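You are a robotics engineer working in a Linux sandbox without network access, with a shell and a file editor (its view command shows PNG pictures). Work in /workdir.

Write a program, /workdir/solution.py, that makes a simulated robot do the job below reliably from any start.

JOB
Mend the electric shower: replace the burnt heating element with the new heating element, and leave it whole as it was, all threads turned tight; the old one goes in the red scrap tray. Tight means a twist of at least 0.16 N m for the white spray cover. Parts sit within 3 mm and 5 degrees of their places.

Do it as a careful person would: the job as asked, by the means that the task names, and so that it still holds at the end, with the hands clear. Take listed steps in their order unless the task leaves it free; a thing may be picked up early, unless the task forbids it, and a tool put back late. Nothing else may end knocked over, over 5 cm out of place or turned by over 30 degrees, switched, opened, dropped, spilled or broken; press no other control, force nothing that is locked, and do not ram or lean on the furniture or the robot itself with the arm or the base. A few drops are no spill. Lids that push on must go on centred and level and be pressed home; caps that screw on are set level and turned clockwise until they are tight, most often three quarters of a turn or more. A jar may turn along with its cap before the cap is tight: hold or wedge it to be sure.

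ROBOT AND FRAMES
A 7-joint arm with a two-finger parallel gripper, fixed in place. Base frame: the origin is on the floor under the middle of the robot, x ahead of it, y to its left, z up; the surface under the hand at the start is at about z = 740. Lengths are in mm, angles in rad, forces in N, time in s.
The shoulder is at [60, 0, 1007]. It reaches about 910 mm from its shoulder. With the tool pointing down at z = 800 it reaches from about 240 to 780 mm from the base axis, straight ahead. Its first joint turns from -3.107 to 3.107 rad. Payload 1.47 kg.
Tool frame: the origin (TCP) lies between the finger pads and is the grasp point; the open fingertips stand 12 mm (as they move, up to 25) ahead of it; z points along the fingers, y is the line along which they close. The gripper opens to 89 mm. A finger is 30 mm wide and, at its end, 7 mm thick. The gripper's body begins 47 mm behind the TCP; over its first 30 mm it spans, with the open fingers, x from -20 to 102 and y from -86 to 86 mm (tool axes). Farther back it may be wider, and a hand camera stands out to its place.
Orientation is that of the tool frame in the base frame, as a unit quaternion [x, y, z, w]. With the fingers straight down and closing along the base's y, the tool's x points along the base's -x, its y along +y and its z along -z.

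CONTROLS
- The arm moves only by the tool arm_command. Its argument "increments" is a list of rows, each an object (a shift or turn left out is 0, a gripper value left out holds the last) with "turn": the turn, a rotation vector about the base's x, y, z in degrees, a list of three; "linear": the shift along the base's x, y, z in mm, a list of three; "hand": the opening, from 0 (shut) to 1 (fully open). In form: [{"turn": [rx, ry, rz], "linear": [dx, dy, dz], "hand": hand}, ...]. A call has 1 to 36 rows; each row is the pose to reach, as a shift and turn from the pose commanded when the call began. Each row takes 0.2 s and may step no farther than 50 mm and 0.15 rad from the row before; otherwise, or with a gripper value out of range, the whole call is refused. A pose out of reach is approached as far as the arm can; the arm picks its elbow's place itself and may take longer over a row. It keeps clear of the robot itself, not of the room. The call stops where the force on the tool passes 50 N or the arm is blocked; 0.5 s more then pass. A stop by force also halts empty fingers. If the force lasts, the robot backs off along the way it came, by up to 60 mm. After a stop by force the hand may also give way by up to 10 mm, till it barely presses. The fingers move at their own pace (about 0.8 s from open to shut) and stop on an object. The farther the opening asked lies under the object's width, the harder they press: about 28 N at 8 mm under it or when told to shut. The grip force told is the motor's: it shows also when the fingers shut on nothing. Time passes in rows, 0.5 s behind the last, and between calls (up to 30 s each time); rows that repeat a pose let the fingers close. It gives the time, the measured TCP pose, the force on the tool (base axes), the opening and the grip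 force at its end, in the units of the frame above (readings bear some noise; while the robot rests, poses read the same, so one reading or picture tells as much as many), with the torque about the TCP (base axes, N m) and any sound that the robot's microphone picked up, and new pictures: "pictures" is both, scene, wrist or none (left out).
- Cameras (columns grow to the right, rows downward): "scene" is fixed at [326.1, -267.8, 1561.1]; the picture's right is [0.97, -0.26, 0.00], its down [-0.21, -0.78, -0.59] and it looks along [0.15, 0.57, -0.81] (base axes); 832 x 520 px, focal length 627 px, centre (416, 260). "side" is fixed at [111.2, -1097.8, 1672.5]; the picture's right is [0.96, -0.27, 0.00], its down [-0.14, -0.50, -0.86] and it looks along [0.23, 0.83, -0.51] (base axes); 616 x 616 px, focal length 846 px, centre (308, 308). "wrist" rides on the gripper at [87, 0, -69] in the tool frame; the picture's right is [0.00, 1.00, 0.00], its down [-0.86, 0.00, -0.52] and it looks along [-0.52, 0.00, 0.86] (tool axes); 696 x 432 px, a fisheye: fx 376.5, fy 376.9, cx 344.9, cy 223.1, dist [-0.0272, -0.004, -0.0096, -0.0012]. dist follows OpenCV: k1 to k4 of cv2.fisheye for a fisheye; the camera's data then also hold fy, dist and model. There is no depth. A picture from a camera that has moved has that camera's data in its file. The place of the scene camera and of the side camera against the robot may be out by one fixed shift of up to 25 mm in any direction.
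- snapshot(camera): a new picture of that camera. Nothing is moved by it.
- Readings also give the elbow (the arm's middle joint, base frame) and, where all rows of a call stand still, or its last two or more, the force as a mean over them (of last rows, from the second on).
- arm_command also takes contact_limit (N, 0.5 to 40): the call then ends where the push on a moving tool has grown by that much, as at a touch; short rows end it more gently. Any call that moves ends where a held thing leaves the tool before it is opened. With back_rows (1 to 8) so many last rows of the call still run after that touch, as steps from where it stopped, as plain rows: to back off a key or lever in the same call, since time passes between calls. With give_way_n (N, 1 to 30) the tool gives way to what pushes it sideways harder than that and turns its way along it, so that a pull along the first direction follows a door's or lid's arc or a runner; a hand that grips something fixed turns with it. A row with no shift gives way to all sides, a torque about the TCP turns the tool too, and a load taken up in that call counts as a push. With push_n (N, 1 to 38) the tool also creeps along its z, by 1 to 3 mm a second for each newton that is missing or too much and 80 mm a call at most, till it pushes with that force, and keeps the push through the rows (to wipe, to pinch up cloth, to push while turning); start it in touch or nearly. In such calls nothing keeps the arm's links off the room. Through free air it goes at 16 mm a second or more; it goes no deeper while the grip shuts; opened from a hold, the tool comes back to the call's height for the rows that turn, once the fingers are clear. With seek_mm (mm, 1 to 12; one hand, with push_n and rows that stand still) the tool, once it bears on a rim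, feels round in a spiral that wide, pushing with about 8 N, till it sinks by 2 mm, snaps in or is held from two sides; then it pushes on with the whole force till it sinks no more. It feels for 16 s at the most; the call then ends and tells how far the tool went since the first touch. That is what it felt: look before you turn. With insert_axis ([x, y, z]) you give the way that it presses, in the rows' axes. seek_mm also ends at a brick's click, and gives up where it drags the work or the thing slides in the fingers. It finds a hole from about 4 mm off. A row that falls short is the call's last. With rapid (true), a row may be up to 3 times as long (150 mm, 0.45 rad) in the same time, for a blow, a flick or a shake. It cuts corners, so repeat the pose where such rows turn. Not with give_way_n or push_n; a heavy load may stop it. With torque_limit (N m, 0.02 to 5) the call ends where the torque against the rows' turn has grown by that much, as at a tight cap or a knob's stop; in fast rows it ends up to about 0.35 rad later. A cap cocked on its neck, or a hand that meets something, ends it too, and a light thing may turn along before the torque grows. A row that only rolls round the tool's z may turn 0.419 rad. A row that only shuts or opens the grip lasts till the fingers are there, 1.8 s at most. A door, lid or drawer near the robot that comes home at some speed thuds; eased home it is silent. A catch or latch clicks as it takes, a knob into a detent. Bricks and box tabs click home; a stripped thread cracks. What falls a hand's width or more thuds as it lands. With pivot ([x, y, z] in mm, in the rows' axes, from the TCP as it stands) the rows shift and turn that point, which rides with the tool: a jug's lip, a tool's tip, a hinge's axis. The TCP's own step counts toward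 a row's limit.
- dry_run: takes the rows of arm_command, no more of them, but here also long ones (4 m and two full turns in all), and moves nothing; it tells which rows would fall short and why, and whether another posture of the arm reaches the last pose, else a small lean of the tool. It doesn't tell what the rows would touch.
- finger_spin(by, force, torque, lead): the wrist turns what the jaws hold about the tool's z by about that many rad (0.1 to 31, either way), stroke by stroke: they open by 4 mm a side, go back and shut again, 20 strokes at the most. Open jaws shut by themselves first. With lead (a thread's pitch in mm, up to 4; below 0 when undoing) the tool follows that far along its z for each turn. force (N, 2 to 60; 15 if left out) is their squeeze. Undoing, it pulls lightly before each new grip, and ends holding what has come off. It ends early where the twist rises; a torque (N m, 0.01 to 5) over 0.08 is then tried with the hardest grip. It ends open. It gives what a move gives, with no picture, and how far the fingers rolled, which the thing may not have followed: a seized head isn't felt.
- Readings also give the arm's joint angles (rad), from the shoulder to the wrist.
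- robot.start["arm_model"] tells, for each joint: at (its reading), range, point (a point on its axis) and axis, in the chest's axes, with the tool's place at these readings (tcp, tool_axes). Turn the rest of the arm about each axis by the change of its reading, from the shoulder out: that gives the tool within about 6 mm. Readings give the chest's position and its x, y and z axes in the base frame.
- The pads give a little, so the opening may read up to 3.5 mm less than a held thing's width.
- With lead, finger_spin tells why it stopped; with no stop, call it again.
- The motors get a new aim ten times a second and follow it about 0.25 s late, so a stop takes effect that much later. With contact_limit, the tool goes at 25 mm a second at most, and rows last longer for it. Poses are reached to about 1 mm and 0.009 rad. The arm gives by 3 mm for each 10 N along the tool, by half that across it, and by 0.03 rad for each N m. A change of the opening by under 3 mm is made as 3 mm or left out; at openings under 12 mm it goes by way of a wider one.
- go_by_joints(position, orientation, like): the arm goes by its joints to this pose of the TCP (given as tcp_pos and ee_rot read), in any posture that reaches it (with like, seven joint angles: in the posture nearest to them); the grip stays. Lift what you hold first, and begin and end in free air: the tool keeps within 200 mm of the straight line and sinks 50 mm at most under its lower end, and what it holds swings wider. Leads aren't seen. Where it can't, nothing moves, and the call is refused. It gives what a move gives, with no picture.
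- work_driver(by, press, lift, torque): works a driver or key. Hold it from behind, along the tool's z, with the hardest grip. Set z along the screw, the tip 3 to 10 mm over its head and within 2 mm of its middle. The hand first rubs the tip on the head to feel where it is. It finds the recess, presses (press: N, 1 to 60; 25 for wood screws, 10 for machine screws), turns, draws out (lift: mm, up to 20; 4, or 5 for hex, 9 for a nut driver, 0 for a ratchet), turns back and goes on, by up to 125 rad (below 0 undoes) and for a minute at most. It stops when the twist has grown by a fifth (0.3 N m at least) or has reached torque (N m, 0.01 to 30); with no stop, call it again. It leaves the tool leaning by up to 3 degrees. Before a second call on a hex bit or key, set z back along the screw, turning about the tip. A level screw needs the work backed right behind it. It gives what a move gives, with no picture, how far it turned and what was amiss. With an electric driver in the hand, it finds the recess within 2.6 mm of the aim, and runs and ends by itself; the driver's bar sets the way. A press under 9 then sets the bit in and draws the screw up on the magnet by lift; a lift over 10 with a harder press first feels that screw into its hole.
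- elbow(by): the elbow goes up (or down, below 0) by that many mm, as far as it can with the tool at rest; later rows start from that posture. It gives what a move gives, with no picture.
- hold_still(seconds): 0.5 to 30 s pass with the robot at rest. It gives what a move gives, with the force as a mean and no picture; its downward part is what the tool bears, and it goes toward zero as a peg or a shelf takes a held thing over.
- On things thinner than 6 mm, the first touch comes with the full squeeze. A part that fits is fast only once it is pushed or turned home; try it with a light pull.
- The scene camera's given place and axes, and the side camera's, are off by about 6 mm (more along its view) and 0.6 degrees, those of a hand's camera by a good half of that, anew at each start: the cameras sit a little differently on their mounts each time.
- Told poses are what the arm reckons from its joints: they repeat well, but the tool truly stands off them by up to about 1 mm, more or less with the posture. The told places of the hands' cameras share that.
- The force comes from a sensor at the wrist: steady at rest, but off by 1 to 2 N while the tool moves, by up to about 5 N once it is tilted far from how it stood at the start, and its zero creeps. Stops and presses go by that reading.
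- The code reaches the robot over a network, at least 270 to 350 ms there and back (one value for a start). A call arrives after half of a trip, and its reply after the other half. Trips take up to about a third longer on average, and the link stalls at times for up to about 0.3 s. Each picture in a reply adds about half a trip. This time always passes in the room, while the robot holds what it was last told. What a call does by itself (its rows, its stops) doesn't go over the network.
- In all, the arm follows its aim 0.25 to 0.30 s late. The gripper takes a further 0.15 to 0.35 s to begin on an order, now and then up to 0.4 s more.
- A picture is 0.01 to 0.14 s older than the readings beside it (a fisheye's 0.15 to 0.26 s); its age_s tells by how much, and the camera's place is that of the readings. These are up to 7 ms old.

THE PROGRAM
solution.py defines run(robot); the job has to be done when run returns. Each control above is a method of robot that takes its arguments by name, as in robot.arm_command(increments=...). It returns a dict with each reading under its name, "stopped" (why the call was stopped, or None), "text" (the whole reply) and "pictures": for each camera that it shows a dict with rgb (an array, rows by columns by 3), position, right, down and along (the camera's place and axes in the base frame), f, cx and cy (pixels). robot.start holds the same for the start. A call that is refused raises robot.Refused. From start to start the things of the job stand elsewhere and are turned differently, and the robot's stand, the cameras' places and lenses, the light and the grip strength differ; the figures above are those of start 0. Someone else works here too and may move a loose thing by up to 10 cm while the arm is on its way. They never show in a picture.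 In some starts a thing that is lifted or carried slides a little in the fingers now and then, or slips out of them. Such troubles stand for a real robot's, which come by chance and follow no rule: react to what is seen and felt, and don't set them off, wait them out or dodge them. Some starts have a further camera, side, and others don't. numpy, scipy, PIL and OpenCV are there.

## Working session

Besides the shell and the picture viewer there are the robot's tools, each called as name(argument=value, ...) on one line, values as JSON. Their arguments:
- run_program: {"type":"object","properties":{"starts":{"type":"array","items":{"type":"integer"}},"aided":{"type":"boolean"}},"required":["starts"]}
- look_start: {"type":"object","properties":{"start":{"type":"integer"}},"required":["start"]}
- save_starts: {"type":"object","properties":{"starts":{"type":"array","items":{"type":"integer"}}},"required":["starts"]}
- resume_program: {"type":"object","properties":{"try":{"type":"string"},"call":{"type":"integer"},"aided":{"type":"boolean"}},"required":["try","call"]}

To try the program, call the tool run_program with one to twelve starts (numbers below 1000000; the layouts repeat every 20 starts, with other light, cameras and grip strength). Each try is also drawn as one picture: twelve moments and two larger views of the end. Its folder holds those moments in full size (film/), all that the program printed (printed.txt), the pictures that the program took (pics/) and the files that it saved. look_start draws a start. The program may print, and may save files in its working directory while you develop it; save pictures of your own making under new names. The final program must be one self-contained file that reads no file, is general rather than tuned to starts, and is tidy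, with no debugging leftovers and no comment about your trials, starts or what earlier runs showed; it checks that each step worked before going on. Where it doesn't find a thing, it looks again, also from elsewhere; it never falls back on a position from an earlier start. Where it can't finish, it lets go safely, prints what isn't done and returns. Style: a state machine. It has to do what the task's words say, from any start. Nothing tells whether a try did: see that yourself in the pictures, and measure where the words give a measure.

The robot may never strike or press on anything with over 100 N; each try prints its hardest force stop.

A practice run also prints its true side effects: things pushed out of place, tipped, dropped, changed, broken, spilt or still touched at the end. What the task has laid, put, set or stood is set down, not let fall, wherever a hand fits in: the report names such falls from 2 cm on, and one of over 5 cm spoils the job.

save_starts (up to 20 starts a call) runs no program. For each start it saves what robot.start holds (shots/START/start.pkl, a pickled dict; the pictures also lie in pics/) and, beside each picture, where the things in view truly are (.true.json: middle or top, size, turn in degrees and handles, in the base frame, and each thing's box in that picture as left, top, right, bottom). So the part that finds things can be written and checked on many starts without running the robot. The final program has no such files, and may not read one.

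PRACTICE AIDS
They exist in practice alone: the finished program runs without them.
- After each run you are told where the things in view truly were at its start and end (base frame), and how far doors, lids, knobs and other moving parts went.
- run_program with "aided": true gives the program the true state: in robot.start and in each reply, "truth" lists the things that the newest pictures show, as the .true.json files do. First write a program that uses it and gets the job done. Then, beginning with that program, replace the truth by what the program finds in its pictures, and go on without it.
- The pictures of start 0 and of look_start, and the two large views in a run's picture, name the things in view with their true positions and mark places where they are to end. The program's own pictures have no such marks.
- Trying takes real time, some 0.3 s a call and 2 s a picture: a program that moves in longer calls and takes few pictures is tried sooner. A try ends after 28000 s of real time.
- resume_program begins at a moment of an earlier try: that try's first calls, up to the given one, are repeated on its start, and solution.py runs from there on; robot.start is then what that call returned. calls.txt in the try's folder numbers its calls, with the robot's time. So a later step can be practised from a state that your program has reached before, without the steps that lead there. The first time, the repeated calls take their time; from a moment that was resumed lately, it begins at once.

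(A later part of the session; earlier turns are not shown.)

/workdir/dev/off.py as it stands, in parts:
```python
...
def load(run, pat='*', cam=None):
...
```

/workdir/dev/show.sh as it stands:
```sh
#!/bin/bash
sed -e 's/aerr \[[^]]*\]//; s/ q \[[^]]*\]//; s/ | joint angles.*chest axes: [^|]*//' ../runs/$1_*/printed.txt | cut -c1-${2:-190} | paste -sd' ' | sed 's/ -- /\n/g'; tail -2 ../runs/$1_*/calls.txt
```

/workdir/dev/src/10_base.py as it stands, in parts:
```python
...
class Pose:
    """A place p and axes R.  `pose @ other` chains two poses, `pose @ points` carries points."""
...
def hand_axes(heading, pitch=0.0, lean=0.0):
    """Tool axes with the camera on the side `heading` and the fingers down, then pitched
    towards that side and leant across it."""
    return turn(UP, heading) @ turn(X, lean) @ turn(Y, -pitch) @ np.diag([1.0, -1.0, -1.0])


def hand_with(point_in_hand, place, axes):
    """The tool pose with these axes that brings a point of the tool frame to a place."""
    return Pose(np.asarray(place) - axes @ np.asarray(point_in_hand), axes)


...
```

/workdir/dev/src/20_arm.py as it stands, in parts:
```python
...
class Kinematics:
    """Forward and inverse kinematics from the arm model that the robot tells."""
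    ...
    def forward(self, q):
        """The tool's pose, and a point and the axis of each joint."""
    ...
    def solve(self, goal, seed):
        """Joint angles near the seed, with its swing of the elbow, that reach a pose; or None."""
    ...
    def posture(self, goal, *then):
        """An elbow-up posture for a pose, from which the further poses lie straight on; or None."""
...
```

View /workdir/tmp/a.png

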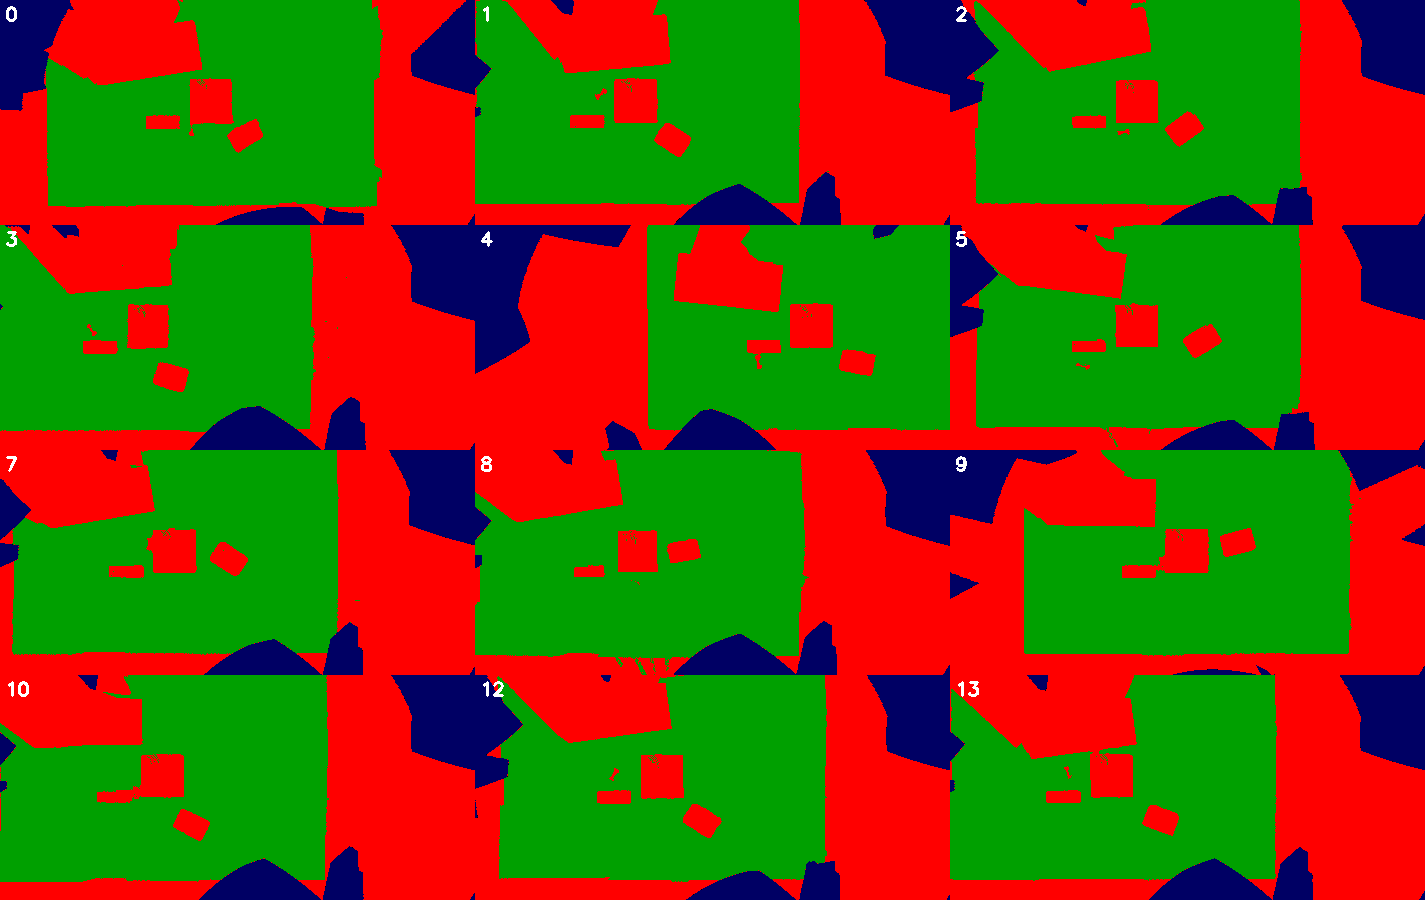

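```bash
cd /workdir; for r in 006 007 008 009 010 013 014 016 017; do echo $r: $(ls runs/${r}_start6/*.pkl 2>/dev/null | xargs -n1 basename 2>/dev/null); done; cat dev/mont.py; cat dev/geo.py | head -70
```

```text
006: c0.pkl c1.pkl cup0.pkl cup1.pkl cup2.pkl cup3.pkl t2s.pkl
007: c0.pkl c1.pkl old0.pkl old1.pkl old2.pkl old3.pkl old5.pkl old6.pkl old7.pkl t2s.pkl
008:
009: e11.pkl e12.pkl e13.pkl e14.pkl e15.pkl e16.pkl f0.pkl f1.pkl f2.pkl f3.pkl f4.pkl h0.pkl h1.pkl h2.pkl h3.pkl h4.pkl k00.pkl k01.pkl k02.pkl k03.pkl k04.pkl k05.pkl k06.pkl k07.pkl k08.pkl k09.pkl k10.pkl
010:
013: i0.pkl i1.pkl i2.pkl i2s.pkl
014: push0.pkl push1.pkl push2.pkl push3.pkl push4.pkl push5.pkl push6.pkl push7.pkl push8.pkl tap0.pkl tap1.pkl tap2.pkl tap3.pkl
016: cup0.pkl cup1.pkl cup2.pkl cup3.pkl cup4.pkl cup5.pkl cupabove.pkl seated.pkl x.pkl
017: w0.pkl w1.pkl w2.pkl w3.pkl w4.pkl w5.pkl w6.pkl x.pkl
import sys, pickle, numpy as np, cv2
def load(f):
    if f.endswith('.pkl'): return pickle.load(open(f,'rb'))['pic']['rgb'][:,:,::-1].copy()
    return cv2.imread(f)
def mont(files, cols=2, scale=1.3, crop=None, out='/workdir/tmp/a.png', gain=1.3):
    ims=[]
    for f in files:
        im=load(f) if isinstance(f,str) else f
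        if crop: im=im[crop[1]:crop[3],crop[0]:crop[2]]
        im=cv2.resize(im,None,fx=scale,fy=scale,interpolation=cv2.INTER_CUBIC)
        im=np.clip(im*gain,0,255).astype(np.uint8)
        if isinstance(f,str): cv2.putText(im,'/'.join(f.split('/')[-2:])[-28:],(5,18),0,0.55,(0,255,255),1)
        ims.append(im)
    H=max(i.shape[0] for i in ims); W=max(i.shape[1] for i in ims)
    ims=[cv2.copyMakeBorder(i,0,H-i.shape[0],0,W-i.shape[1],0) for i in ims]
    while len(ims)%cols: ims.append(ims[0]*0)
    cv2.imwrite(out,np.vstack([np.hstack(ims[i:i+cols]) for i in range(0,len(ims),cols)]))
if __name__=='__main__':
    import argparse
    p=argparse.ArgumentParser(); p.add_argument('f',nargs='+'); p.add_argument('-c',type=int,default=2); p.add_argument('-s',type=float,default=1.3); p.add_argument('-r',type=int,nargs=4); p.add_argument('-o',default='/workdir/tmp/a.png'); p.add_argument('-g',type=float,default=1.3)
    a=p.parse_args(); mont(a.f,a.c,a.s,a.r,a.o,a.g)
import numpy as np, cv2, pickle, glob
from scipy.spatial.transform import Rotation as Rot
from scipy.optimize import least_squares
np.set_printoptions(precision=2, suppress=True, linewidth=160)
class Cam:
    def __init__(s, pic, fix=None):
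        s.pic=pic; s.rgb=pic['rgb']; s.p0=np.array(pic['position'],float)
        s.R0=Rot.from_matrix(np.array([pic['right'],pic['down'],pic['along']],float).T).as_matrix()
        s.f=np.array([pic['f'],pic.get('fy',pic['f'])]); s.c=np.array([pic['cx'],pic['cy']])
        s.k=np.array(pic['dist']) if pic.get('model')=='fisheye' else None
        s.setfix(np.zeros(6) if fix is None else fix)
    def setfix(s,x):
        s.p=s.p0+s.R0@x[:3]; s.R=s.R0@Rot.from_rotvec(x[3:6]).as_matrix()
        s.dc = x[6:8] if len(x)>6 else np.zeros(2)
    def proj(s,P):
        q=(np.asarray(P,float)-s.p)@s.R
        if s.k is None: return q[...,:2]/q[...,2:]*s.f+s.c
        r=np.linalg.norm(q[...,:2],axis=-1)+1e-9; t=np.arctan2(r,q[...,2]); t2=t*t
        td=t*(1+t2*(s.k[0]+t2*(s.k[1]+t2*(s.k[2]+t2*s.k[3]))))
        return q[...,:2]*(td/r)[...,None]*s.f+s.c+s.dc
    def ray(s,uv):
        m=(np.asarray(uv,float)-s.c-s.dc)/s.f
        if s.k is None: d=np.concatenate([m,np.ones_like(m[...,:1])],-1)
        else:
            td=np.linalg.norm(m,axis=-1)+1e-9; t=td.copy()
            for _ in range(12):
                t2=t*t; t=td/(1+t2*(s.k[0]+t2*(s.k[1]+t2*(s.k[2]+t2*s.k[3]))))
            d=np.concatenate([m*(np.sin(t)/td)[...,None],np.cos(t)[...,None]],-1)
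        return d@s.R.T
    def hit(s,uv,z):
        d=s.ray(uv); return s.p+d*((z-s.p[2])/d[...,2])[...,None]
    def plane(s,o,ex,ey,nx,ny,res):
        gx,gy=np.meshgrid((np.arange(nx)-(nx-1)/2)*res,(np.arange(ny)-(ny-1)/2)*res)
        P=np.array(o)+gx[...,None]*np.array(ex)+gy[...,None]*np.array(ey)
        uv=s.proj(P).astype(np.float32)
        return cv2.remap(s.rgb,uv[...,0],uv[...,1],cv2.INTER_CUBIC)
def load(f,fix=None):
    d=pickle.load(open(f,'rb')); c=Cam(d['pic'],fix); c.d=d; return c
def grid(im,res,step=10,o=(0,0)):
    im=np.clip(im[:,:,::-1]*1.4,0,255).astype(np.uint8).copy(); H,W=im.shape[:2]; ov=im.copy()
    for k in range(-40,41):
        x=int(round((W-1)/2+k*step/res)); y=int(round((H-1)/2+k*step/res))
        cv2.line(ov,(x,0),(x,H),(0,255,255),1); cv2.line(ov,(0,y),(W,y),(0,255,255),1)
        cv2.putText(im,str(k*step+o[0]),(x+2,12),0,0.4,(0,255,255),1); cv2.putText(im,str(k*step+o[1]),(2,y-2),0,0.4,(0,255,255),1)
    return cv2.addWeighted(im,0.8,ov,0.2,0)
def dots(c):
    g=cv2.GaussianBlur(c.rgb.astype(np.float32).mean(2),(0,0),1.0)
    bg=cv2.morphologyEx(g,cv2.MORPH_CLOSE,cv2.getStructuringElement(cv2.MORPH_ELLIPSE,(13,13)))
    d=(bg-g)/np.maximum(bg,60)
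    n,lab,st,_=cv2.connectedComponentsWithStats((d>0.12).astype(np.uint8))
    out=[]
    for i in range(1,n):
        x,y,w,h,a=st[i]
        if 4<=a<=130 and max(w,h)<=15 and d[lab==i].max()>0.2:
            yy,xx=np.nonzero(lab==i); ww=d[yy,xx]-0.1
            out.append([(xx*ww).sum()/ww.sum(),(yy*ww).sum()/ww.sum()])
    return np.array(out)
MOUNT=Rot.from_matrix(np.array([[0,-0.856,-0.517],[1,0,0],[0,-0.517,0.856]])).as_matrix()
FIX6=np.r_[-1.94,-2.46,4.35,np.radians([-0.16,0.15,0.32])]
def load6(f,fix=FIX6):
    c=load(f); c.p0=c.d['p']+c.d['R']@[86.6,0,-69.2]; c.R0=c.d['R']@MOUNT; c.setfix(fix); return c
def tri(cs,uvs):
    A=np.zeros((3,3)); b=np.zeros(3)
    for c,uv in zip(cs,uvs):
        d=c.ray(uv); M=np.eye(3)-np.outer(d,d); A+=M; b+=M@c.p
    return np.linalg.solve(A,b)
```

```bash
cd /workdir/runs; python3 ../dev/mont.py 007_start6/old1.pkl 007_start6/old6.pkl 016_start6/cupabove.pkl 016_start6/cup2.pkl 017_start6/w2.pkl 013_start6/i1.pkl -c 2 -s 1.1
```

```text
(no output)
```

View /workdir/tmp/a.png

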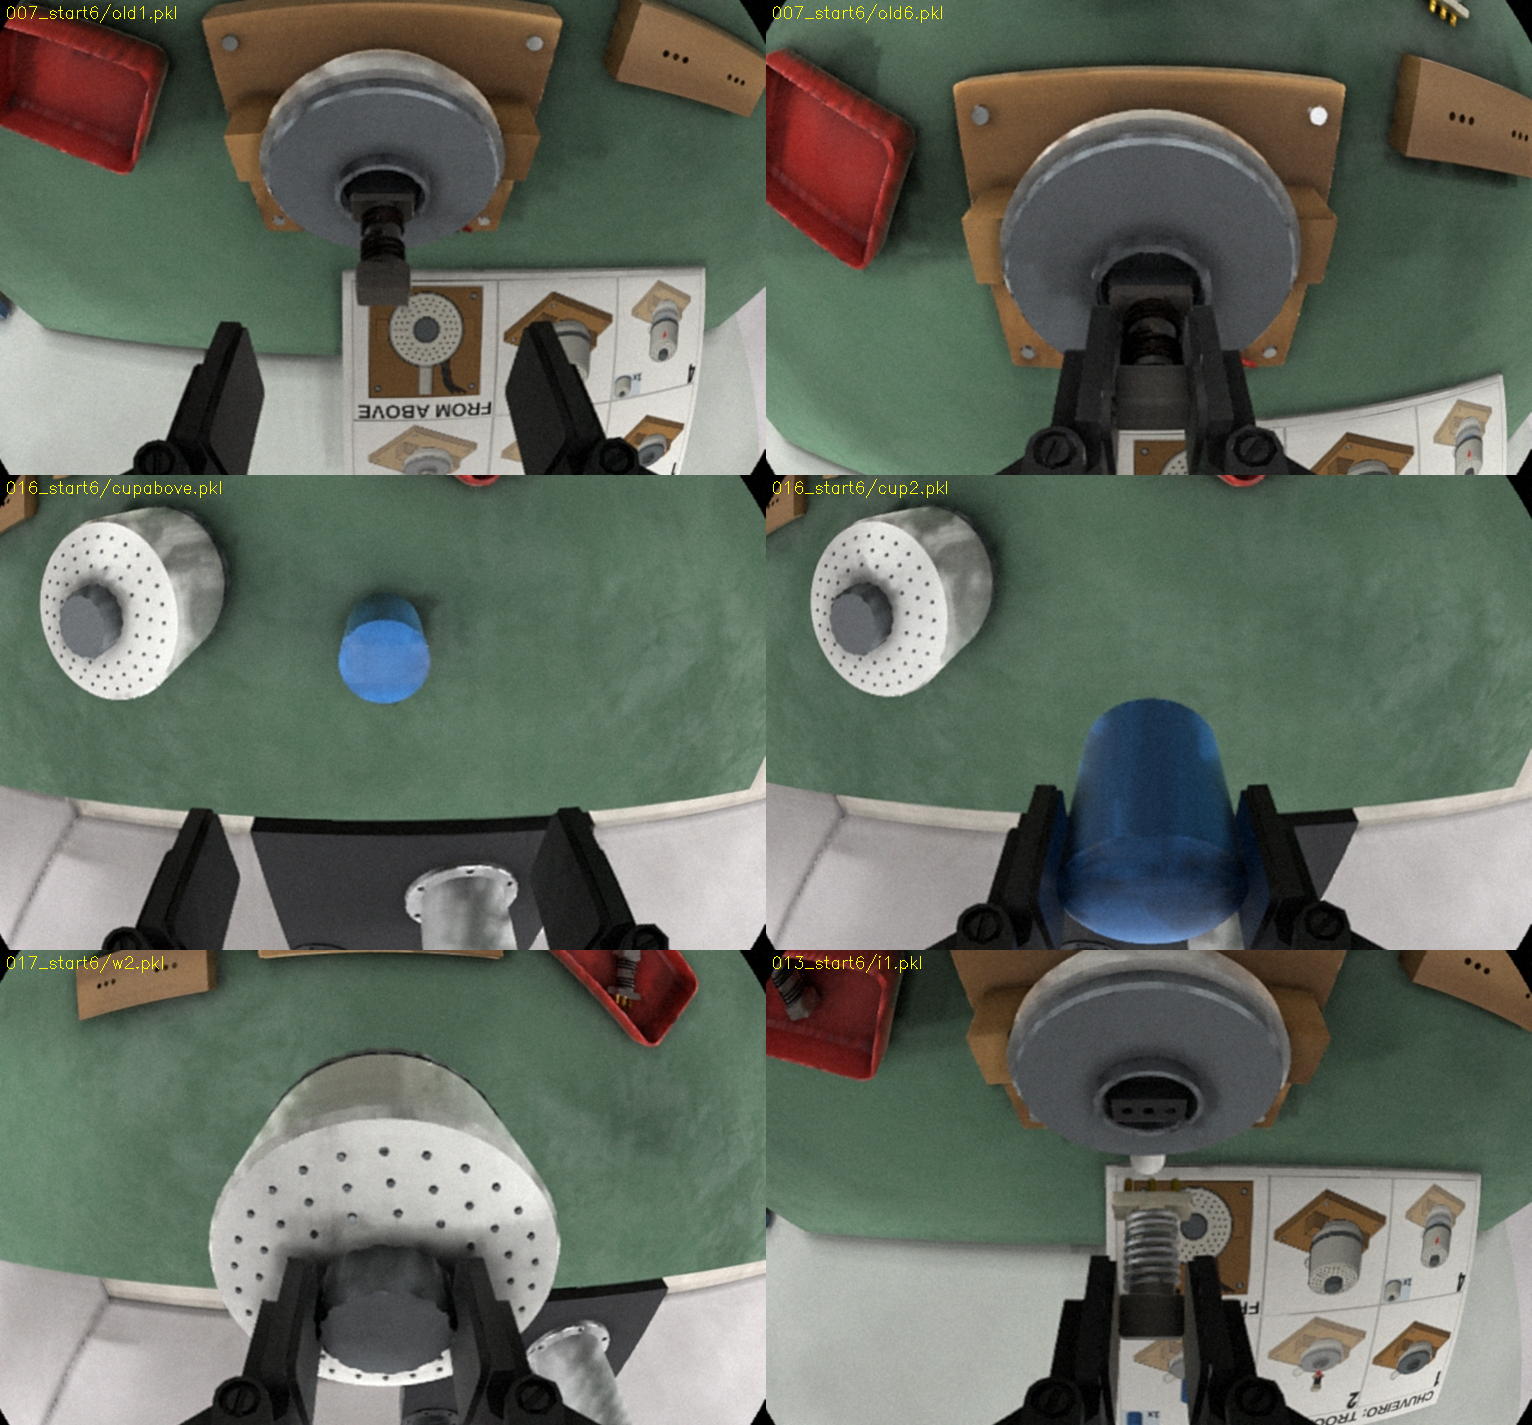

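```bash
cd /workdir/runs; python3 ../dev/mont.py 013_start6/i2.pkl 014_start6/tap0.pkl 014_start6/tap1.pkl 014_start6/tap2.pkl 014_start6/tap3.pkl 013_start6/i1.pkl -c 3 -s 4 -r 285 165 405 345 -g 1.9; ../dev/show.sh 014 150 | head -12
```

```text
-- tap 0 t 317.9 p [551.7 250.2 878.3] err [0. 0. 0.]  F [-0.8, 0.4, 1.1] T [-0.11, -0.03, -0.06] op 20.0 gf 27.7 STOP stopped in row 3: the force on  {'name': 'new heating element', 'centre': [572.0, 250.0, 846.0], 'size': [26.0, 18.0, 54.0], 'yaw': 90.0, 'tilt': 2, 'foot_top_z': [819.0, 873.0]}
tap -1 t 322.1 p [549.5 249.8 877.7] err [0. 0. 0.]  F [-0.4, 0.5, 0.0] T [-0.09, -0.05, -0.04] op 20.0 gf 28.2 STOP stopped in row 3: the force on {'name': 'new heating element', 'centre': [570.0, 250.0, 845.0], 'size': [26.0, 18.0, 54.0], 'yaw': 90.0, 'tilt': 1, 'foot_top_z': [818.0, 873.0]}
tap -2 t 326.2 p [550.  251.  878.2] err [0. 0. 0.]  F [-0.9, 0.7, 0.9] T [-0.12, -0.05, -0.05] op 20.0 gf 28.1 STOP stopped in row 3: the force on {'name': 'new heating element', 'centre': [571.0, 251.0, 846.0], 'size': [26.0, 18.0, 54.0], 'yaw': 90.0, 'tilt': 1, 'foot_top_z': [819.0, 873.0]}
tap -3 t 330.4 p [548.7 249.6 873. ] err [ 0.1 -0.6  0.2]  F [-0.6, 0.9, 0.3] T [-0.03, -0.03, -0.01] op 20.0 gf 27.5 STOP None  {'name': 'new heating element', 'centre': [570.0, 249.0, 841.0], 'size': [26.0, 18.0, 54.0], 'yaw': 90.0, 'tilt': 1, 'foot_top_z': [813.0, 868.0]}
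push t 332.4 p [548.9 249.9 871.6] err [ 0.3 -0.3 -0.2]  F [-0.47, 0.78, 0.42] T [-0.04, -0.01, -0.01] op 20.0 gf 27.9 STOP None  {'name': 'new heating element', 'centre': [570.0, 249.0, 840.0], 'size': [26.0, 18.0, 54.0], 'yaw': 90.0, 'tilt': 1, 'foot_top_z': [812.0, 867.0]}
push t 334.3 p [549.  250.  871.3] err [ 0.4 -0.2  0.5]  F [-0.56, 0.43, 2.42] T [-0.08, 0.01, -0.04] op 20.0 gf 27.6 STOP None  {'name': 'new heating element', 'centre': [570.0, 249.0, 839.0], 'size': [26.0, 18.0, 54.0], 'yaw': 90.0, 'tilt': 1, 'foot_top_z': [812.0, 867.0]}
push t 336.3 p [548.9 250.1 871.2] err [ 0.3 -0.1  1.4]  F [-0.64, 0.23, 5.08] T [-0.1, -0.04, -0.03] op 20.0 gf 28.1 STOP None  {'name': 'new heating element', 'centre': [570.0, 250.0, 839.0], 'size': [26.0, 18.0, 54.0], 'yaw': 90.0, 'tilt': 2, 'foot_top_z': [812.0, 867.0]}
push t 338.2 p [548.9 250.1 871.2] err [ 0.3 -0.1  2.4]  F [-0.58, 0.32, 5.07] T [-0.12, -0.05, -0.05] op 20.0 gf 27.8 STOP None  {'name': 'new heating element', 'centre': [570.0, 250.0, 839.0], 'size': [26.0, 18.0, 54.0], 'yaw': 90.0, 'tilt': 2, 'foot_top_z': [812.0, 867.0]}
push t 340.1 p [548.9 250.3 871.1] err [0.3 0.1 3.3]  F [-1.59, -0.2, 7.11] T [-0.14, 0.01, -0.06] op 20.0 gf 28.1 STOP None  {'name': 'new heating element', 'centre': [570.0, 250.0, 839.0], 'size': [26.0, 18.0, 54.0], 'yaw': 90.0, 'tilt': 2, 'foot_top_z': [812.0, 867.0]}
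push t 342.1 p [548.8 250.1 871.2] err [ 0.2 -0.1  4.4]  F [-0.8, 0.46, 7.92] T [-0.16, -0.08, -0.08] op 20.0 gf 27.8 STOP None  {'name': 'new heating element', 'centre': [570.0, 250.0, 839.0], 'size': [26.0, 18.0, 54.0], 'yaw': 90.0, 'tilt': 2, 'foot_top_z': [812.0, 867.0]}
push t 344.0 p [549.  250.3 871.1] err [0.4 0.1 5.3]  F [-3.63, 0.0, 11.0] T [-0.18, 0.0, -0.1] op 20.0 gf 28.4 STOP None  {'name': 'new heating element', 'centre': [570.0, 250.0, 839.0], 'size': [26.0, 18.0, 54.0], 'yaw': 90.0, 'tilt': 2, 'foot_top_z': [812.0, 866.0]}
push t 345.9 p [548.8 250.2 871. ] err [0.2 0.  6.2]  F [-3.29, 0.43, 11.93] T [-0.19, -0.1, -0.1] op 20.0 gf 28.1 STOP None  {'name': 'new heating element', 'centre': [570.0, 250.0, 839.0], 'size': [26.0, 18.0, 54.0], 'yaw': 90.0, 'tilt': 2, 'foot_top_z': [812.0, 866.0]}
```

View /workdir/tmp/a.png

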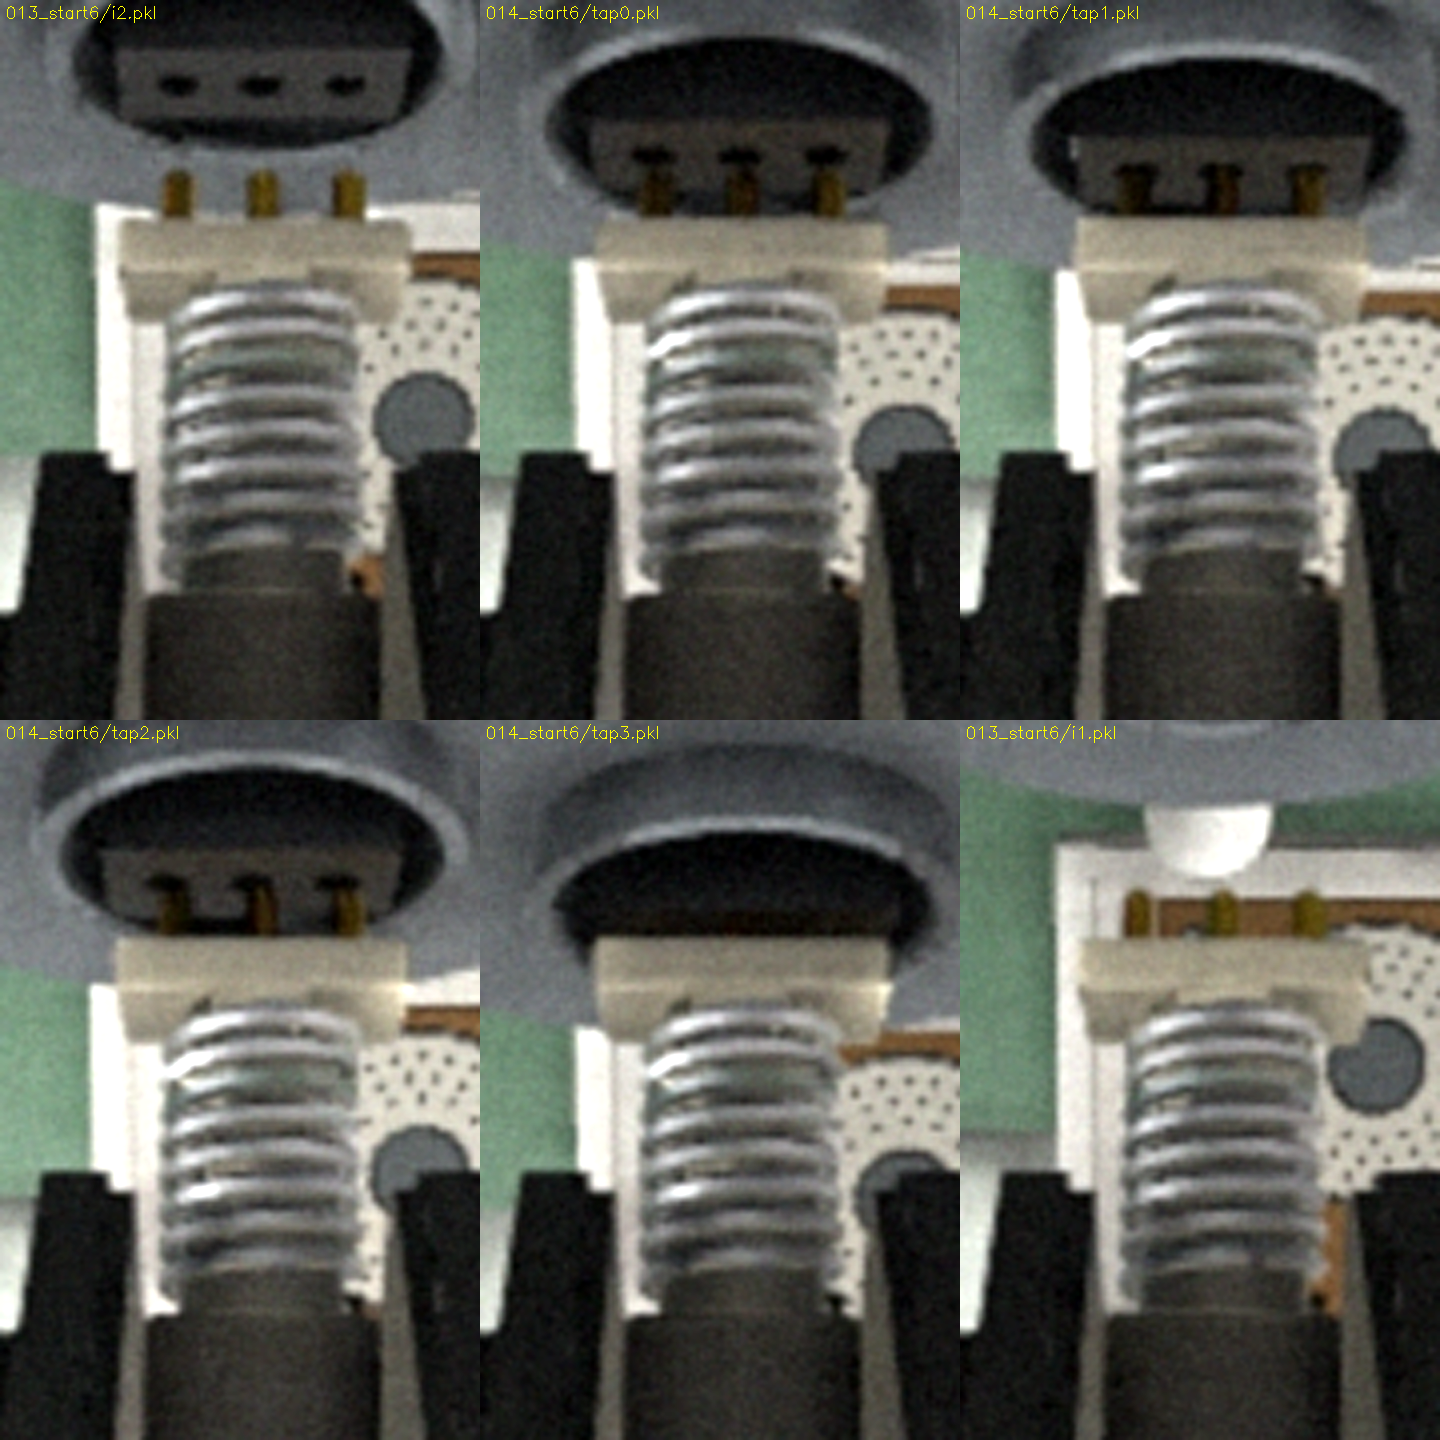

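```bash
cd /workdir/dev; cat > k1.py <<'EOF'
from off import *
st=pickle.load(open('/workdir/shots/0/start.pkl','rb'))
print({k:v for k,v in st.items() if k not in('pictures','text')})
print({k:v for k,v in st['pictures']['wrist'].items() if k!='rgb'})
K=Kinematics(st); print(K.low,K.high)
for y in (-350,0,50,150,250,400):
    for z in (0,60):
        print(y,z,K.posture(hand_with([20,0,59.5],[570,y,819+z],hand_axes(180,-35))), K.posture(Pose([570,y,860+2.5*z],hand_axes(0))))
for r in (240,280,320): print(r,K.posture(Pose([60+r,0,796],hand_axes(0))),K.posture(Pose([60+r,0,1000],hand_axes(0))))
EOF
python3 k1.py; grep -n "snapshot" -A1 ../runs/020_start0/calls.txt | head; head -c 1500 ../runs/018_start6/printed.txt
```

```text
{'stopped': None, 't': 0.0, 'tcp_pos': [370.4, 385.0, 1101.3], 'ee_rot': [0.001, 1.0, -0.001, 0.0], 'force': [0.0, 0.0, 0.0], 'wrist_torque': [0.0, 0.0, 0.0], 'opening': 88.8, 'grasp_force': 0.1, 'joint angles': [0.888, 0.066, 0.005, 1.578, 0.0, 1.499, -2.248], 'elbow': [104.8, 56.1, 1296.1], 'chest position': [-0.0, -0.0, 1007.1], 'chest axes': [[1.0, -0.0002, 0.0], [0.0002, 1.0, 0.0], [0.0, 0.0, 1.0]], 'arm_model': {'at': [0.8882, 0.06545, 0.00436, 1.57848, -0.00035, 1.49889, -2.24746], 'range': [[-3.05433, 3.05433], [-2.02458, 2.05949], [-3.05433, 3.05433], [-0.05236, 3.15905], [-3.05433, 3.05433], [-1.65806, 3.10669], [-3.05433, 3.05433]], 'point': [[60.0, 0.0, 0.0], [60.0, 0.0, 0.0], [72.1, 14.9, 292.4], [105.0, 55.7, 288.9], [322.9, 326.1, 341.2], [322.9, 326.1, 341.2], [370.5, 385.1, 244.1]], 'axis': [[0.0, 0.0, 1.0], [-0.7759, 0.6309, 0.0], [0.0413, 0.0508, 0.9979], [-0.7787, 0.6274, 0.0003], [0.6257, 0.7766, -0.0731], [-0.7787, 0.6274, 0.0], [-0.0008, -0.001, -1.0]], 'slides': [False, False, False, False, False, False, False], 'tcp': [370.4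, 385.0, 94.3], 'tool_axes': [[-1.0, 0.0016, 0.0008], [0.0016, 1.0, -0.001], [-0.0008, -0.001, -1.0]]}}
{'position': array([ 284.2,  385.7, 1170.8]), 'right': array([ 0.,  1., -0.]), 'down': array([ 0.86, -0.  ,  0.51]), 'along': array([ 0.51, -0.  , -0.86]), 'f': 376.5, 'cx': 344.9, 'cy': 223.1, 'fy': 376.9, 'dist': array([-0.03, -0.  , -0.01, -0.  ]), 'model': 'fisheye', 'age_s': 0.228}
[-2.9  -1.87 -2.9   0.7  -2.9  -0.7  -2.9 ] [2.9  1.91 2.9  2.75 2.9  2.4  2.9 ]
-350 0 [-0.67  0.33  0.    2.03  0.95  0.45  1.66] [-0.6   0.6   0.    1.51 -0.    1.02 -0.6 ]
-350 60 [-0.69  0.23  0.    2.01  0.78  0.55  1.84] [-0.6   0.52  0.    1.21 -0.    1.41 -0.6 ]
0 0 None [ 0.    0.26  0.    2.04 -0.    0.84  0.  ]
0 60 None [ 0.    0.11  0.    1.78 -0.    1.25  0.  ]
50 0 [-0.04  0.03  0.    2.52 -1.04 -0.03 -2.14] [ 0.1   0.27  0.    2.03 -0.    0.85  0.1 ]
50 60 [ 0.07 -0.15  0.    2.56 -0.33  0.13 -2.76] [ 0.1   0.12  0.    1.77 -0.    1.25  0.1 ]
150 0 [ 0.22  0.07  0.    2.41 -1.15  0.14 -1.81] [ 0.29  0.33  0.    1.94 -0.    0.87  0.29]
150 60 [ 0.28 -0.08  0.    2.44 -0.7   0.25 -2.22] [ 0.29  0.18  0.    1.69 -0.    1.27  0.29]
250 0 [ 0.47  0.18  0.    2.26 -1.07  0.3  -1.7 ] [ 0.46  0.44  0.    1.78 -0.    0.93  0.46]
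250 60 [ 0.5   0.05  0.    2.26 -0.8   0.4  -1.96] [ 0.46  0.32  0.    1.51 -0.    1.31  0.46]
400 0 [ 0.76  0.43  0.    1.89 -0.89  0.53 -1.67] [ 0.67  0.72  0.    1.33 -0.    1.1   0.67]
400 60 [ 0.77  0.33  0.    1.86 -0.75  0.62 -1.82] [ 0.67  0.68  0.    0.95 -0.    1.51  0.67]
240 None [ 0.   -0.86  0.    2.63  0.    1.37  0.  ]
280 None [ 0.   -0.69  0.    2.54  0.    1.29  0.  ]
320 None [ 0.   -0.54  0.    2.44  0.    1.24  0.  ]
2:2 3.8 s snapshot
3-3 6.9 s arm_command
4:4 7.3 s snapshot
5-5 10.1 s arm_command
6:6 10.6 s snapshot
7-7 13.3 s arm_command
8:8 13.7 s snapshot
9-9 15.5 s arm_command
10:10 15.9 s snapshot
11-11 18.0 s arm_command
--  t 492.8 p [570.7 249.9 908.7] err [0. 0. 0.] aerr [0. 0. 0.] F [-4.36, -3.07, 1.92] T [-0.01, 0.0, 0.03] op 39.7 gf 27.6 q [0.386, 0.384, 0.082, 1.709, -0.038, 1.056, 0.48] STOP None 
--  t 494.8 p [570.6 249.9 908.7] err [0. 0. 0.] aerr [0. 0. 0.] F [-0.42, -1.38, 1.0] T [-0.05, 0.05, -0.02] op 39.7 gf 27.7 q [0.384, 0.382, 0.082, 1.71, -0.038, 1.054, 0.48] STOP None 
-- spin t: 537.9 | tcp_pos: [569.4, 250.0, 904.6] | ee_rot: [0.958, -0.287, 0.003, 0.01] | force: [-0.3, -0.2, -0.4] | mean force: [-0.38, -0.24, -0.51] | wrist_torque: [0.04, -0.06, 0.0] | opening: 58.9 | grasp_force: 0.0 | joint angles: [0.44, 0.386, 0.026, 1.716, -0.031, 1.049, 1.061] | elbow: [202.9, 69.1, 1259.0] | chest position: [-0.1, 0.1, 1007.0] | chest axes: [[1.0, 0.0, 0.0], [0.0, 1.0, 0.0], [0.0, 0.0, 1.0]] | fingers rolled: 10.001 | strokes: 5
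    ([570.0, 250.0, 851.0], -84.0, 0, [803.0, 898.0])
-- spin t: 566.1 | tcp_pos: [569.0, 250.7, 904.1] | ee_rot: [0.854, 0.52, -0.003, 0.017] | force: [-0.4, -0.3, -0.1] | mean force: [-0.39, -0.35, 0.0] | wrist_torque: [0.06, -0.08, 0.01] | opening: 58.9 | grasp_force: 0.1 | joint angles: [0.239, 0.394, 0.269, 1.721, -0.157, 1.047, -0.525] | elbow: [212.1, 51.0, 1257.9] | chest position: [-0.1, 0.1, 1007.0] | chest axes: [[1.0, 0.0, 0.0], [0.0, 1.0, 0.0], [0.0, 0.0, 1.0]] | fingers rolled: 2.199 | strokes: 4 | stopped: the twist at the wrist rose to the torque asked for
    ([570.0, 250.0, 850.0], 137.0, 0, [802.0, 897.0])
-- grip t 568.7 p [569.  250.
```

```bash
cd /workdir/dev; cat > k2.py <<'EOF'
from off import *
st=pickle.load(open('/workdir/shots/0/start.pkl','rb'))
K=Kinematics(st); K.high[3]=3.15
for r in (180,200,240,280,320,360,400): 
    q=K.solve(Pose([60+r,0,800],hand_axes(0)),[0,.4,0,1.7,0,1,0]); print(r,q, K.forward(q)[1][[3,5]].round().tolist() if q is not None else '')
print(repr(st['pictures']['wrist']['right']), st['pictures']['wrist']['along'].tolist(), st['pictures']['wrist']['position'].tolist())
EOF
python3 k2.py; cat ../runs/020_start0/calls.txt | tail -3; ls ../runs/020_start0 ../runs/020_start0/pics | head -40
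```

```text
180 [ 0.   -0.89  0.    3.24  0.    0.79  0.  ] [[-134.0, -0.0, 1233.0], [164.0, 0.0, 1047.0]]
200 [ 0.   -0.72  0.    3.17  0.    0.69  0.  ] [[-93.0, -0.0, 1262.0], [184.0, 0.0, 1047.0]]
240 [ 0.   -0.48  0.    3.04  0.    0.58  0.  ] [[-28.0, -0.0, 1291.0], [224.0, 0.0, 1047.0]]
280 [ 0.   -0.3   0.    2.91  0.    0.53  0.  ] [[23.0, -0.0, 1302.0], [264.0, 0.0, 1047.0]]
320 [ 0.   -0.16  0.    2.78  0.    0.52  0.  ] [[66.0, -0.0, 1305.0], [304.0, 0.0, 1047.0]]
360 [ 0.   -0.03  0.    2.64 -0.    0.54  0.  ] [[103.0, -0.0, 1302.0], [344.0, 0.0, 1047.0]]
400 [ 0.    0.08  0.    2.5  -0.    0.56  0.  ] [[136.0, 0.0, 1295.0], [384.0, 0.0, 1047.0]]
array([ 0.,  1., -0.]) [0.5149, -0.0027, -0.8573] [284.2, 385.7, 1170.8]
25 48.6 s snapshot
26 51.3 s arm_command
27 51.6 s snapshot
../runs/020_start0:
000_sweep.pkl
001_sweep.pkl
002_sweep.pkl
003_mid.pkl
004_cal.pkl
005_cal.pkl
006_cal.pkl
007_cal.pkl
008_cal.pkl
009_cal.pkl
010_cal.pkl
011_map.pkl
012_map.pkl
calls.txt
film
film.png
pics
printed.txt
solution.py

../runs/020_start0/pics:
000_scene.json
000_scene.png
000_side.json
000_side.png
000_wrist.json
000_wrist.png
002_wrist.json
002_wrist.png
005_wrist.json
005_wrist.png
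007_wrist.json
007_wrist.png
010_wrist.json
010_wrist.png
012_wrist.json
012_wrist.png
014_wrist.json
014_wrist.png
```

```bash
cd /workdir/dev; sed -n 10,60p e7.py; echo; sed -n 1,60p e8.py | tail -28; echo; cat e9.py; ./show.sh 016 170 | head -60
```

```text
    a = Arm(robot); k=Kin(robot.start)
    def T(n,cam='wrist',name='x'):
        o=a.snap(name,cam); t=truth(o,n); print('   ',t and (t['centre'],t['yaw'],t['tilt'],t['foot_top_z']))
    E='new heating element'
    a.say(); 
    for f in (3,10,15,20,25,30,35,38,3):
        a.go(hold=5,push_n=f); a.say(f'push {f}'); T(E)
    print(a.last['text'])
    a.go(a.cp+[0,0,60]); a.sync(); a.go([570,250,960],hand=89); T(E,name='seated')
    C='blue chamber cup'
    a.go([359,89,940]); T(C,name='cupabove')
    a.go([359,89,830],hand=75); a.go([359,89,795],contact_limit=8,hold=2); a.say('at cup'); T(C,name='cup0')
    a.go(hand=0,hold=2); a.say('grip'); T(C,name='cup1')
    a.go([359,89,945],hold=2); T(C,name='cup2'); a.go([572,252,945],hold=2); a.say(); T(C,name='cup3')
    a.go([572,252,885],hold=2,contact_limit=5); a.say(); T(C,name='cup4')
    a.go([572,252,860],contact_limit=3); a.say('touch'); T(C,name='cup5')
    a.go(hold=5,push_n=10,seek_mm=5); a.full('seek'); T(C)
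    for f in (15,20,25,30,35,38,3):
        a.go(hold=5,push_n=f); a.say(f'push {f}'); T(C)

    for q7 in (-2.2,0,2.2):
        q=k.ik(np.array(p,float),R,q7,0.)
        if q is not None and (q>k.lim[:,0]).all() and (q<k.lim[:,1]).all(): out.append((np.abs(q[[4,6]]).max(),q7))
    return min(out)[1]
def run(robot):
    a = Arm(robot); k=Kin(robot.start)
    def T(n,cam='wrist',name='x'):
        o=a.snap(name,cam); t=truth(o,n); print('   ',t and (t['centre'],t['yaw'],t['tilt'],t['foot_top_z']))
    C='blue chamber cup'; W='white spray cover'
    a.go(hand=75,hold=2); a.sync(); a.go([572,250,930]); a.go([570,250,910],hand=0,hold=2)
    a.go([570,250,880],contact_limit=2); a.say('touch'); T(C)
    for f in (10,20,30,3):
        a.go(hold=5,push_n=f,give_way_n=1.5); a.say(f'push {f}'); print(np.degrees(Rot.from_matrix(a.R@down(180).T).as_rotvec()))
    a.go(a.cp+[0,0,15]); a.sync(); a.go([570,250,910],down(180))
    a.go([570,250,880],contact_limit=2); a.say('touch')
    rad=np.array([510,250,0.]); rad/=np.linalg.norm(rad)
    for i in range(6):
        a.go(a.cp+[0,0,-4]-rad*1.5,hold=2) if i<2 else a.take(robot.arm_command(increments=[dict(linear=(np.array([0,0,-4])-rad*1.5).tolist())]*3)); a.say('own')
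    a.take(robot.arm_command(increments=[dict(linear=(np.array([0,0,24])+rad*9).tolist())]*3)); a.sync(); a.say('back')
    a.go([570,250,960],hand=70); a.sync()
    a.go([401,249,930],hold=2); T(W,name='w0')
    a.go([401,249,860]); a.go([401,249,835],contact_limit=3); a.say('touch'); a.go(a.cp+[0,0,4],hold=2)
    a.go(hand=0,hold=2); a.say('grip'); T(W,name='w1')
    z=a.cp[2]
    a.go([401,249,z+145],hold=2); T(W,name='w2'); a.go([572,252,z+145],hold=2); a.say(); T(W,name='w3')
    a.go([572,252,z+85],contact_limit=5,hold=2); a.say(); T(W,name='w4')
    a.go([572,252,z+55],contact_limit=3); a.say('touch'); T(W,name='w5')
    a.go(hold=5,push_n=8,seek_mm=5); a.full('seek'); T(W,name='w6')

def frame(z, x):
    z=np.array(z,float); x=np.array(x,float); return np.c_[x,np.cross(z,x),z]
def best(k,p,R):
    out=[]
    for q7 in (-2.2,0,2.2):
        q=k.ik(np.array(p,float),R,q7,0.)
        if q is not None and (q>k.lim[:,0]).all() and (q<k.lim[:,1]).all(): out.append((np.abs(q[[4,6]]).max(),q7))
    return min(out)[1]
def run(robot):
    a = Arm(robot); k=Kin(robot.start)
    def T(n,cam='wrist',name='x'):
        o=a.snap(name,cam); t=truth(o,n); print('   ',t and (t['centre'],t['yaw'],t['tilt'],t['foot_top_z']))
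    W='white spray cover'
    a.go(hold=2); a.say()
    a.go(hold=5,push_n=2,give_way_n=1.5); a.say()
    for i in range(3):
        a.take(robot.finger_spin(by=10,force=40,torque=0.2,lead=2.5)); a.sync(); a.full('spin'); T(W,name=f's{i}')
        if a.last['stopped']: break
    a.go(hand=0,hold=2); a.say('grip')
    for i in range(12):
        a.go(R=a.cR@rz(2),hold=2); a.say('turn'); T(W)
        if abs(a.last['wrist_torque'][2])>0.33: break
--  t 365.0 p [569.8 249.8 888. ] err [0. 0. 0.]  F [-0.3, 0.4, 1.2] T [-0.05, -0.05, 0.0] op 0.0 gf 22.1 STOP None 
push 3 t 367.2 p [570.3 250.1 888. ] err [0. 0. 0.]  F [-0.52, 0.17, 2.76] T [-0.03, 0.02, -0.01] op 0.0 gf 20.4 STOP None      ([570.0, 250.0, 839.0], 91.0, 0, [812.0, 866.0])
push 10 t 369.8 p [571.1 250.4 888.1] err [0. 0. 0.]  F [-1.76, -0.66, 8.69] T [-0.04, 0.16, -0.01] op 0.0 gf 20.0 STOP None      ([571.0, 250.0, 839.0], 91.0, 1, [812.0, 866.0])
push 15 t 372.3 p [570.7 250.2 887.1] err [0. 0. 0.]  F [-3.49, -1.33, 14.12] T [-0.1, 0.22, 0.03] op 0.0 gf 22.3 STOP None      ([570.0, 250.0, 838.0], 91.0, 0, [811.0, 865.0])
push 20 t 374.8 p [570.8 250.1 887.1] err [0. 0. 0.]  F [-6.73, -2.89, 19.2] T [-0.09, 0.24, -0.01] op 0.0 gf 21.7 STOP None      ([570.0, 250.0, 838.0], 91.0, 0, [811.0, 865.0])
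push 25 t 377.3 p [570.7 250.2 887.1] err [0. 0. 0.]  F [-9.18, -4.04, 24.32] T [-0.15, 0.39, -0.05] op 0.0 gf 21.8 STOP None      ([570.0, 250.0, 838.0], 91.0, 0, [811.0, 865.0])
push 30 t 379.9 p [570.5 250.3 887. ] err [0. 0. 0.]  F [-11.53, -5.23, 29.19] T [-0.2, 0.48, -0.05] op 0.0 gf 22.3 STOP None      ([570.0, 250.0, 838.0], 91.0, 0, [811.0, 865.0])
push 35 t 382.4 p [570.4 250.4 887. ] err [0. 0. 0.]  F [-14.38, -6.77, 34.18] T [-0.14, 0.53, -0.03] op 0.0 gf 22.1 STOP None      ([570.0, 250.0, 838.0], 91.0, 0, [811.0, 865.0])
push 38 t 384.9 p [570.4 250.5 887. ] err [0. 0. 0.]  F [-15.53, -7.35, 37.33] T [-0.2, 0.61, 0.02] op 0.0 gf 21.9 STOP None      ([570.0, 250.0, 838.0], 91.0, 0, [811.0, 865.0])
push 3 t 387.4 p [570.3 250.6 887.1] err [0. 0. 0.]  F [-3.02, -1.26, 10.0] T [-0.01, -0.03, 0.02] op 0.0 gf 20.1 STOP None      ([570.0, 250.0, 838.0], 91.0, 0, [811.0, 865.0]) t: 387.4 tcp_pos: [570.3, 250.6, 887.1] ee_rot: [1.0, 0.002, 0.001, -0.002] force: [-0.6, -0.2, 2.8] mean force: [-3.02, -1.26, 10.0] wrist_torque: [-0.01, -0.03, 0.02] opening: 0.0 grasp_force: 20.1 joint angles: [0.433, 0.401, 0.026, 1.749, -0.009, 0.988, 0.459] elbow: [207.0, 69.9, 1256.1] joints allow a turn about the tool's z of: [2.793, -4.014] chest position: [0.0, 0.0, 1007.0] chest axes: [[1.0, 0.0, 0.0001], [0.0, 1.0, 0.0], [-0.0001, 0.0, 1.0]]     ([570.0, 250.0, 838.0], 91.0, 0, [811.0, 865.0])     ([359.0, 89.0, 771.0], -90.0, 0, [740.0, 802.0])
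at cup t 398.3 p [359.3  88.7 795.6] err [ 0.3 -0.3  0.6]  F [-0.07, -0.04, 0.0] T [-0.01, -0.02, 0.01] op 74.8 gf 0.1 STOP None      ([359.0, 89.0, 771.0], -90.0, 0, [740.0, 802.0])
grip t 400.8 p [359.5  88.8 795.9] err [ 0.5 -0.2  0.9]  F [-0.17, 0.0, 0.16] T [0.01, -0.02, 0.01] op 49.7 gf 27.8 STOP None      ([359.0, 89.0, 771.0], -90.0, 0, [740.0, 802.0])     ([358.0, 90.0, 921.0], -90.0, 0, [890.0, 952.0])
 t 406.6 p [572.8 252.2 945.5] err [0.8 0.2 0.5]  F [0.17, 0.02, -0.53] T [0.07, -0.05, 0.0] op 49.7 gf 27.3 STOP None      ([571.0, 252.0, 922.0], -90.0, 0, [891.0, 953.0])
 t 410.7 p [572.6 252.2 885.1] err [0.6 0.2 0.1]  F [-0.14, -0.37, 0.01] T [0.09, -0.05, 0.01] op 49.7 gf 27.7 STOP None      ([571.0, 252.0, 862.0], -90.0, 0, [831.0, 893.0])
touch t 412.9 p [572.8 252.6 871.8] err [0. 0. 0.]  F [-0.2, -0.5, 0.7] T [0.04, -0.01, 0.0] op 49.7 gf 27.6 STOP stopped in row 1: the force on the tool changed by as     ([572.0, 253.0, 848.0], -90.0, 0, [817.0, 879.0])
seek t: 418.7 | tcp_pos: [571.0, 249.7, 866.0] | ee_rot: [1.0, 0.002, -0.001, -0.001] | force: [-0.3, 0.1, 0.5] | mean force: [-1.22, -0.38, 6.62] | wrist_torque: [0.0     ([570.0, 250.0, 842.0], -90.0, 0, [811.0, 873.0])
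push 15 t 421.3 p [571.8 250.2 865.7] err [0. 0. 0.]  F [-6.2, -2.95, 13.11] T [-0.1, 0.2, 0.03] op 49.7 gf 27.8 STOP None      ([571.0, 250.0, 842.0], -90.0, 1, [811.0, 873.0])
push 20 t 423.8 p [573.1 250.2 865.2] err [0. 0. 0.]  F [-7.34, -3.63, 18.32] T [-0.13, 0.2, 0.01] op 49.7 gf 27.4 STOP None      ([572.0, 250.0, 842.0], -90.0, 2, [810.0, 874.0])
push 25 t 426.4 p [574.9 250.  859.7] err [0. 0. 0.]  F [-6.67, -3.78, 20.75] T [-0.15, 0.1, 0.02] op 49.7 gf 27.6 STOP None      ([572.0, 250.0, 842.0], -90.0, 2, [810.0, 874.0])
push 30 t 428.9 p [575.5 249.8 845.7] err [0. 0. 0.]  F [-4.07, -3.48, 20.72] T [-0.09, 0.15, 0.01] op 49.7 gf 27.6 STOP None      ([570.0, 250.0, 841.0], -89.0, 0, [810.0, 872.0])
push 35 t 431.5 p [577.1 249.7 830.6] err [0. 0. 0.]  F [-3.52, -4.05, 23.94] T [-0.43, 0.36, 0.0] op 49.7 gf 27.7 STOP None      ([570.0, 250.0, 841.0], -89.0, 0, [810.0, 872.0])
push 38 t 434.1 p [577.1 249.8 830.5] err [0. 0. 0.]  F [-7.96, -5.86, 36.67] T [-0.48, 0.55, 0.0] op 49.7 gf 27.5 STOP None      ([570.0, 250.0, 841.0], -89.0, 0, [810.0, 872.0])
push 3 t 436.7 p [577.1 249.7 830.6] err [0. 0. 0.]  F [6.92, 1.32, 8.17] T [-0.27, -0.03, 0.01] op 49.7 gf 27.4 STOP None      ([570.0, 250.0, 841.0], -89.0, 0, [810.0, 872.0])
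243 436.7 s arm_command
244 437.0 s snapshot
```

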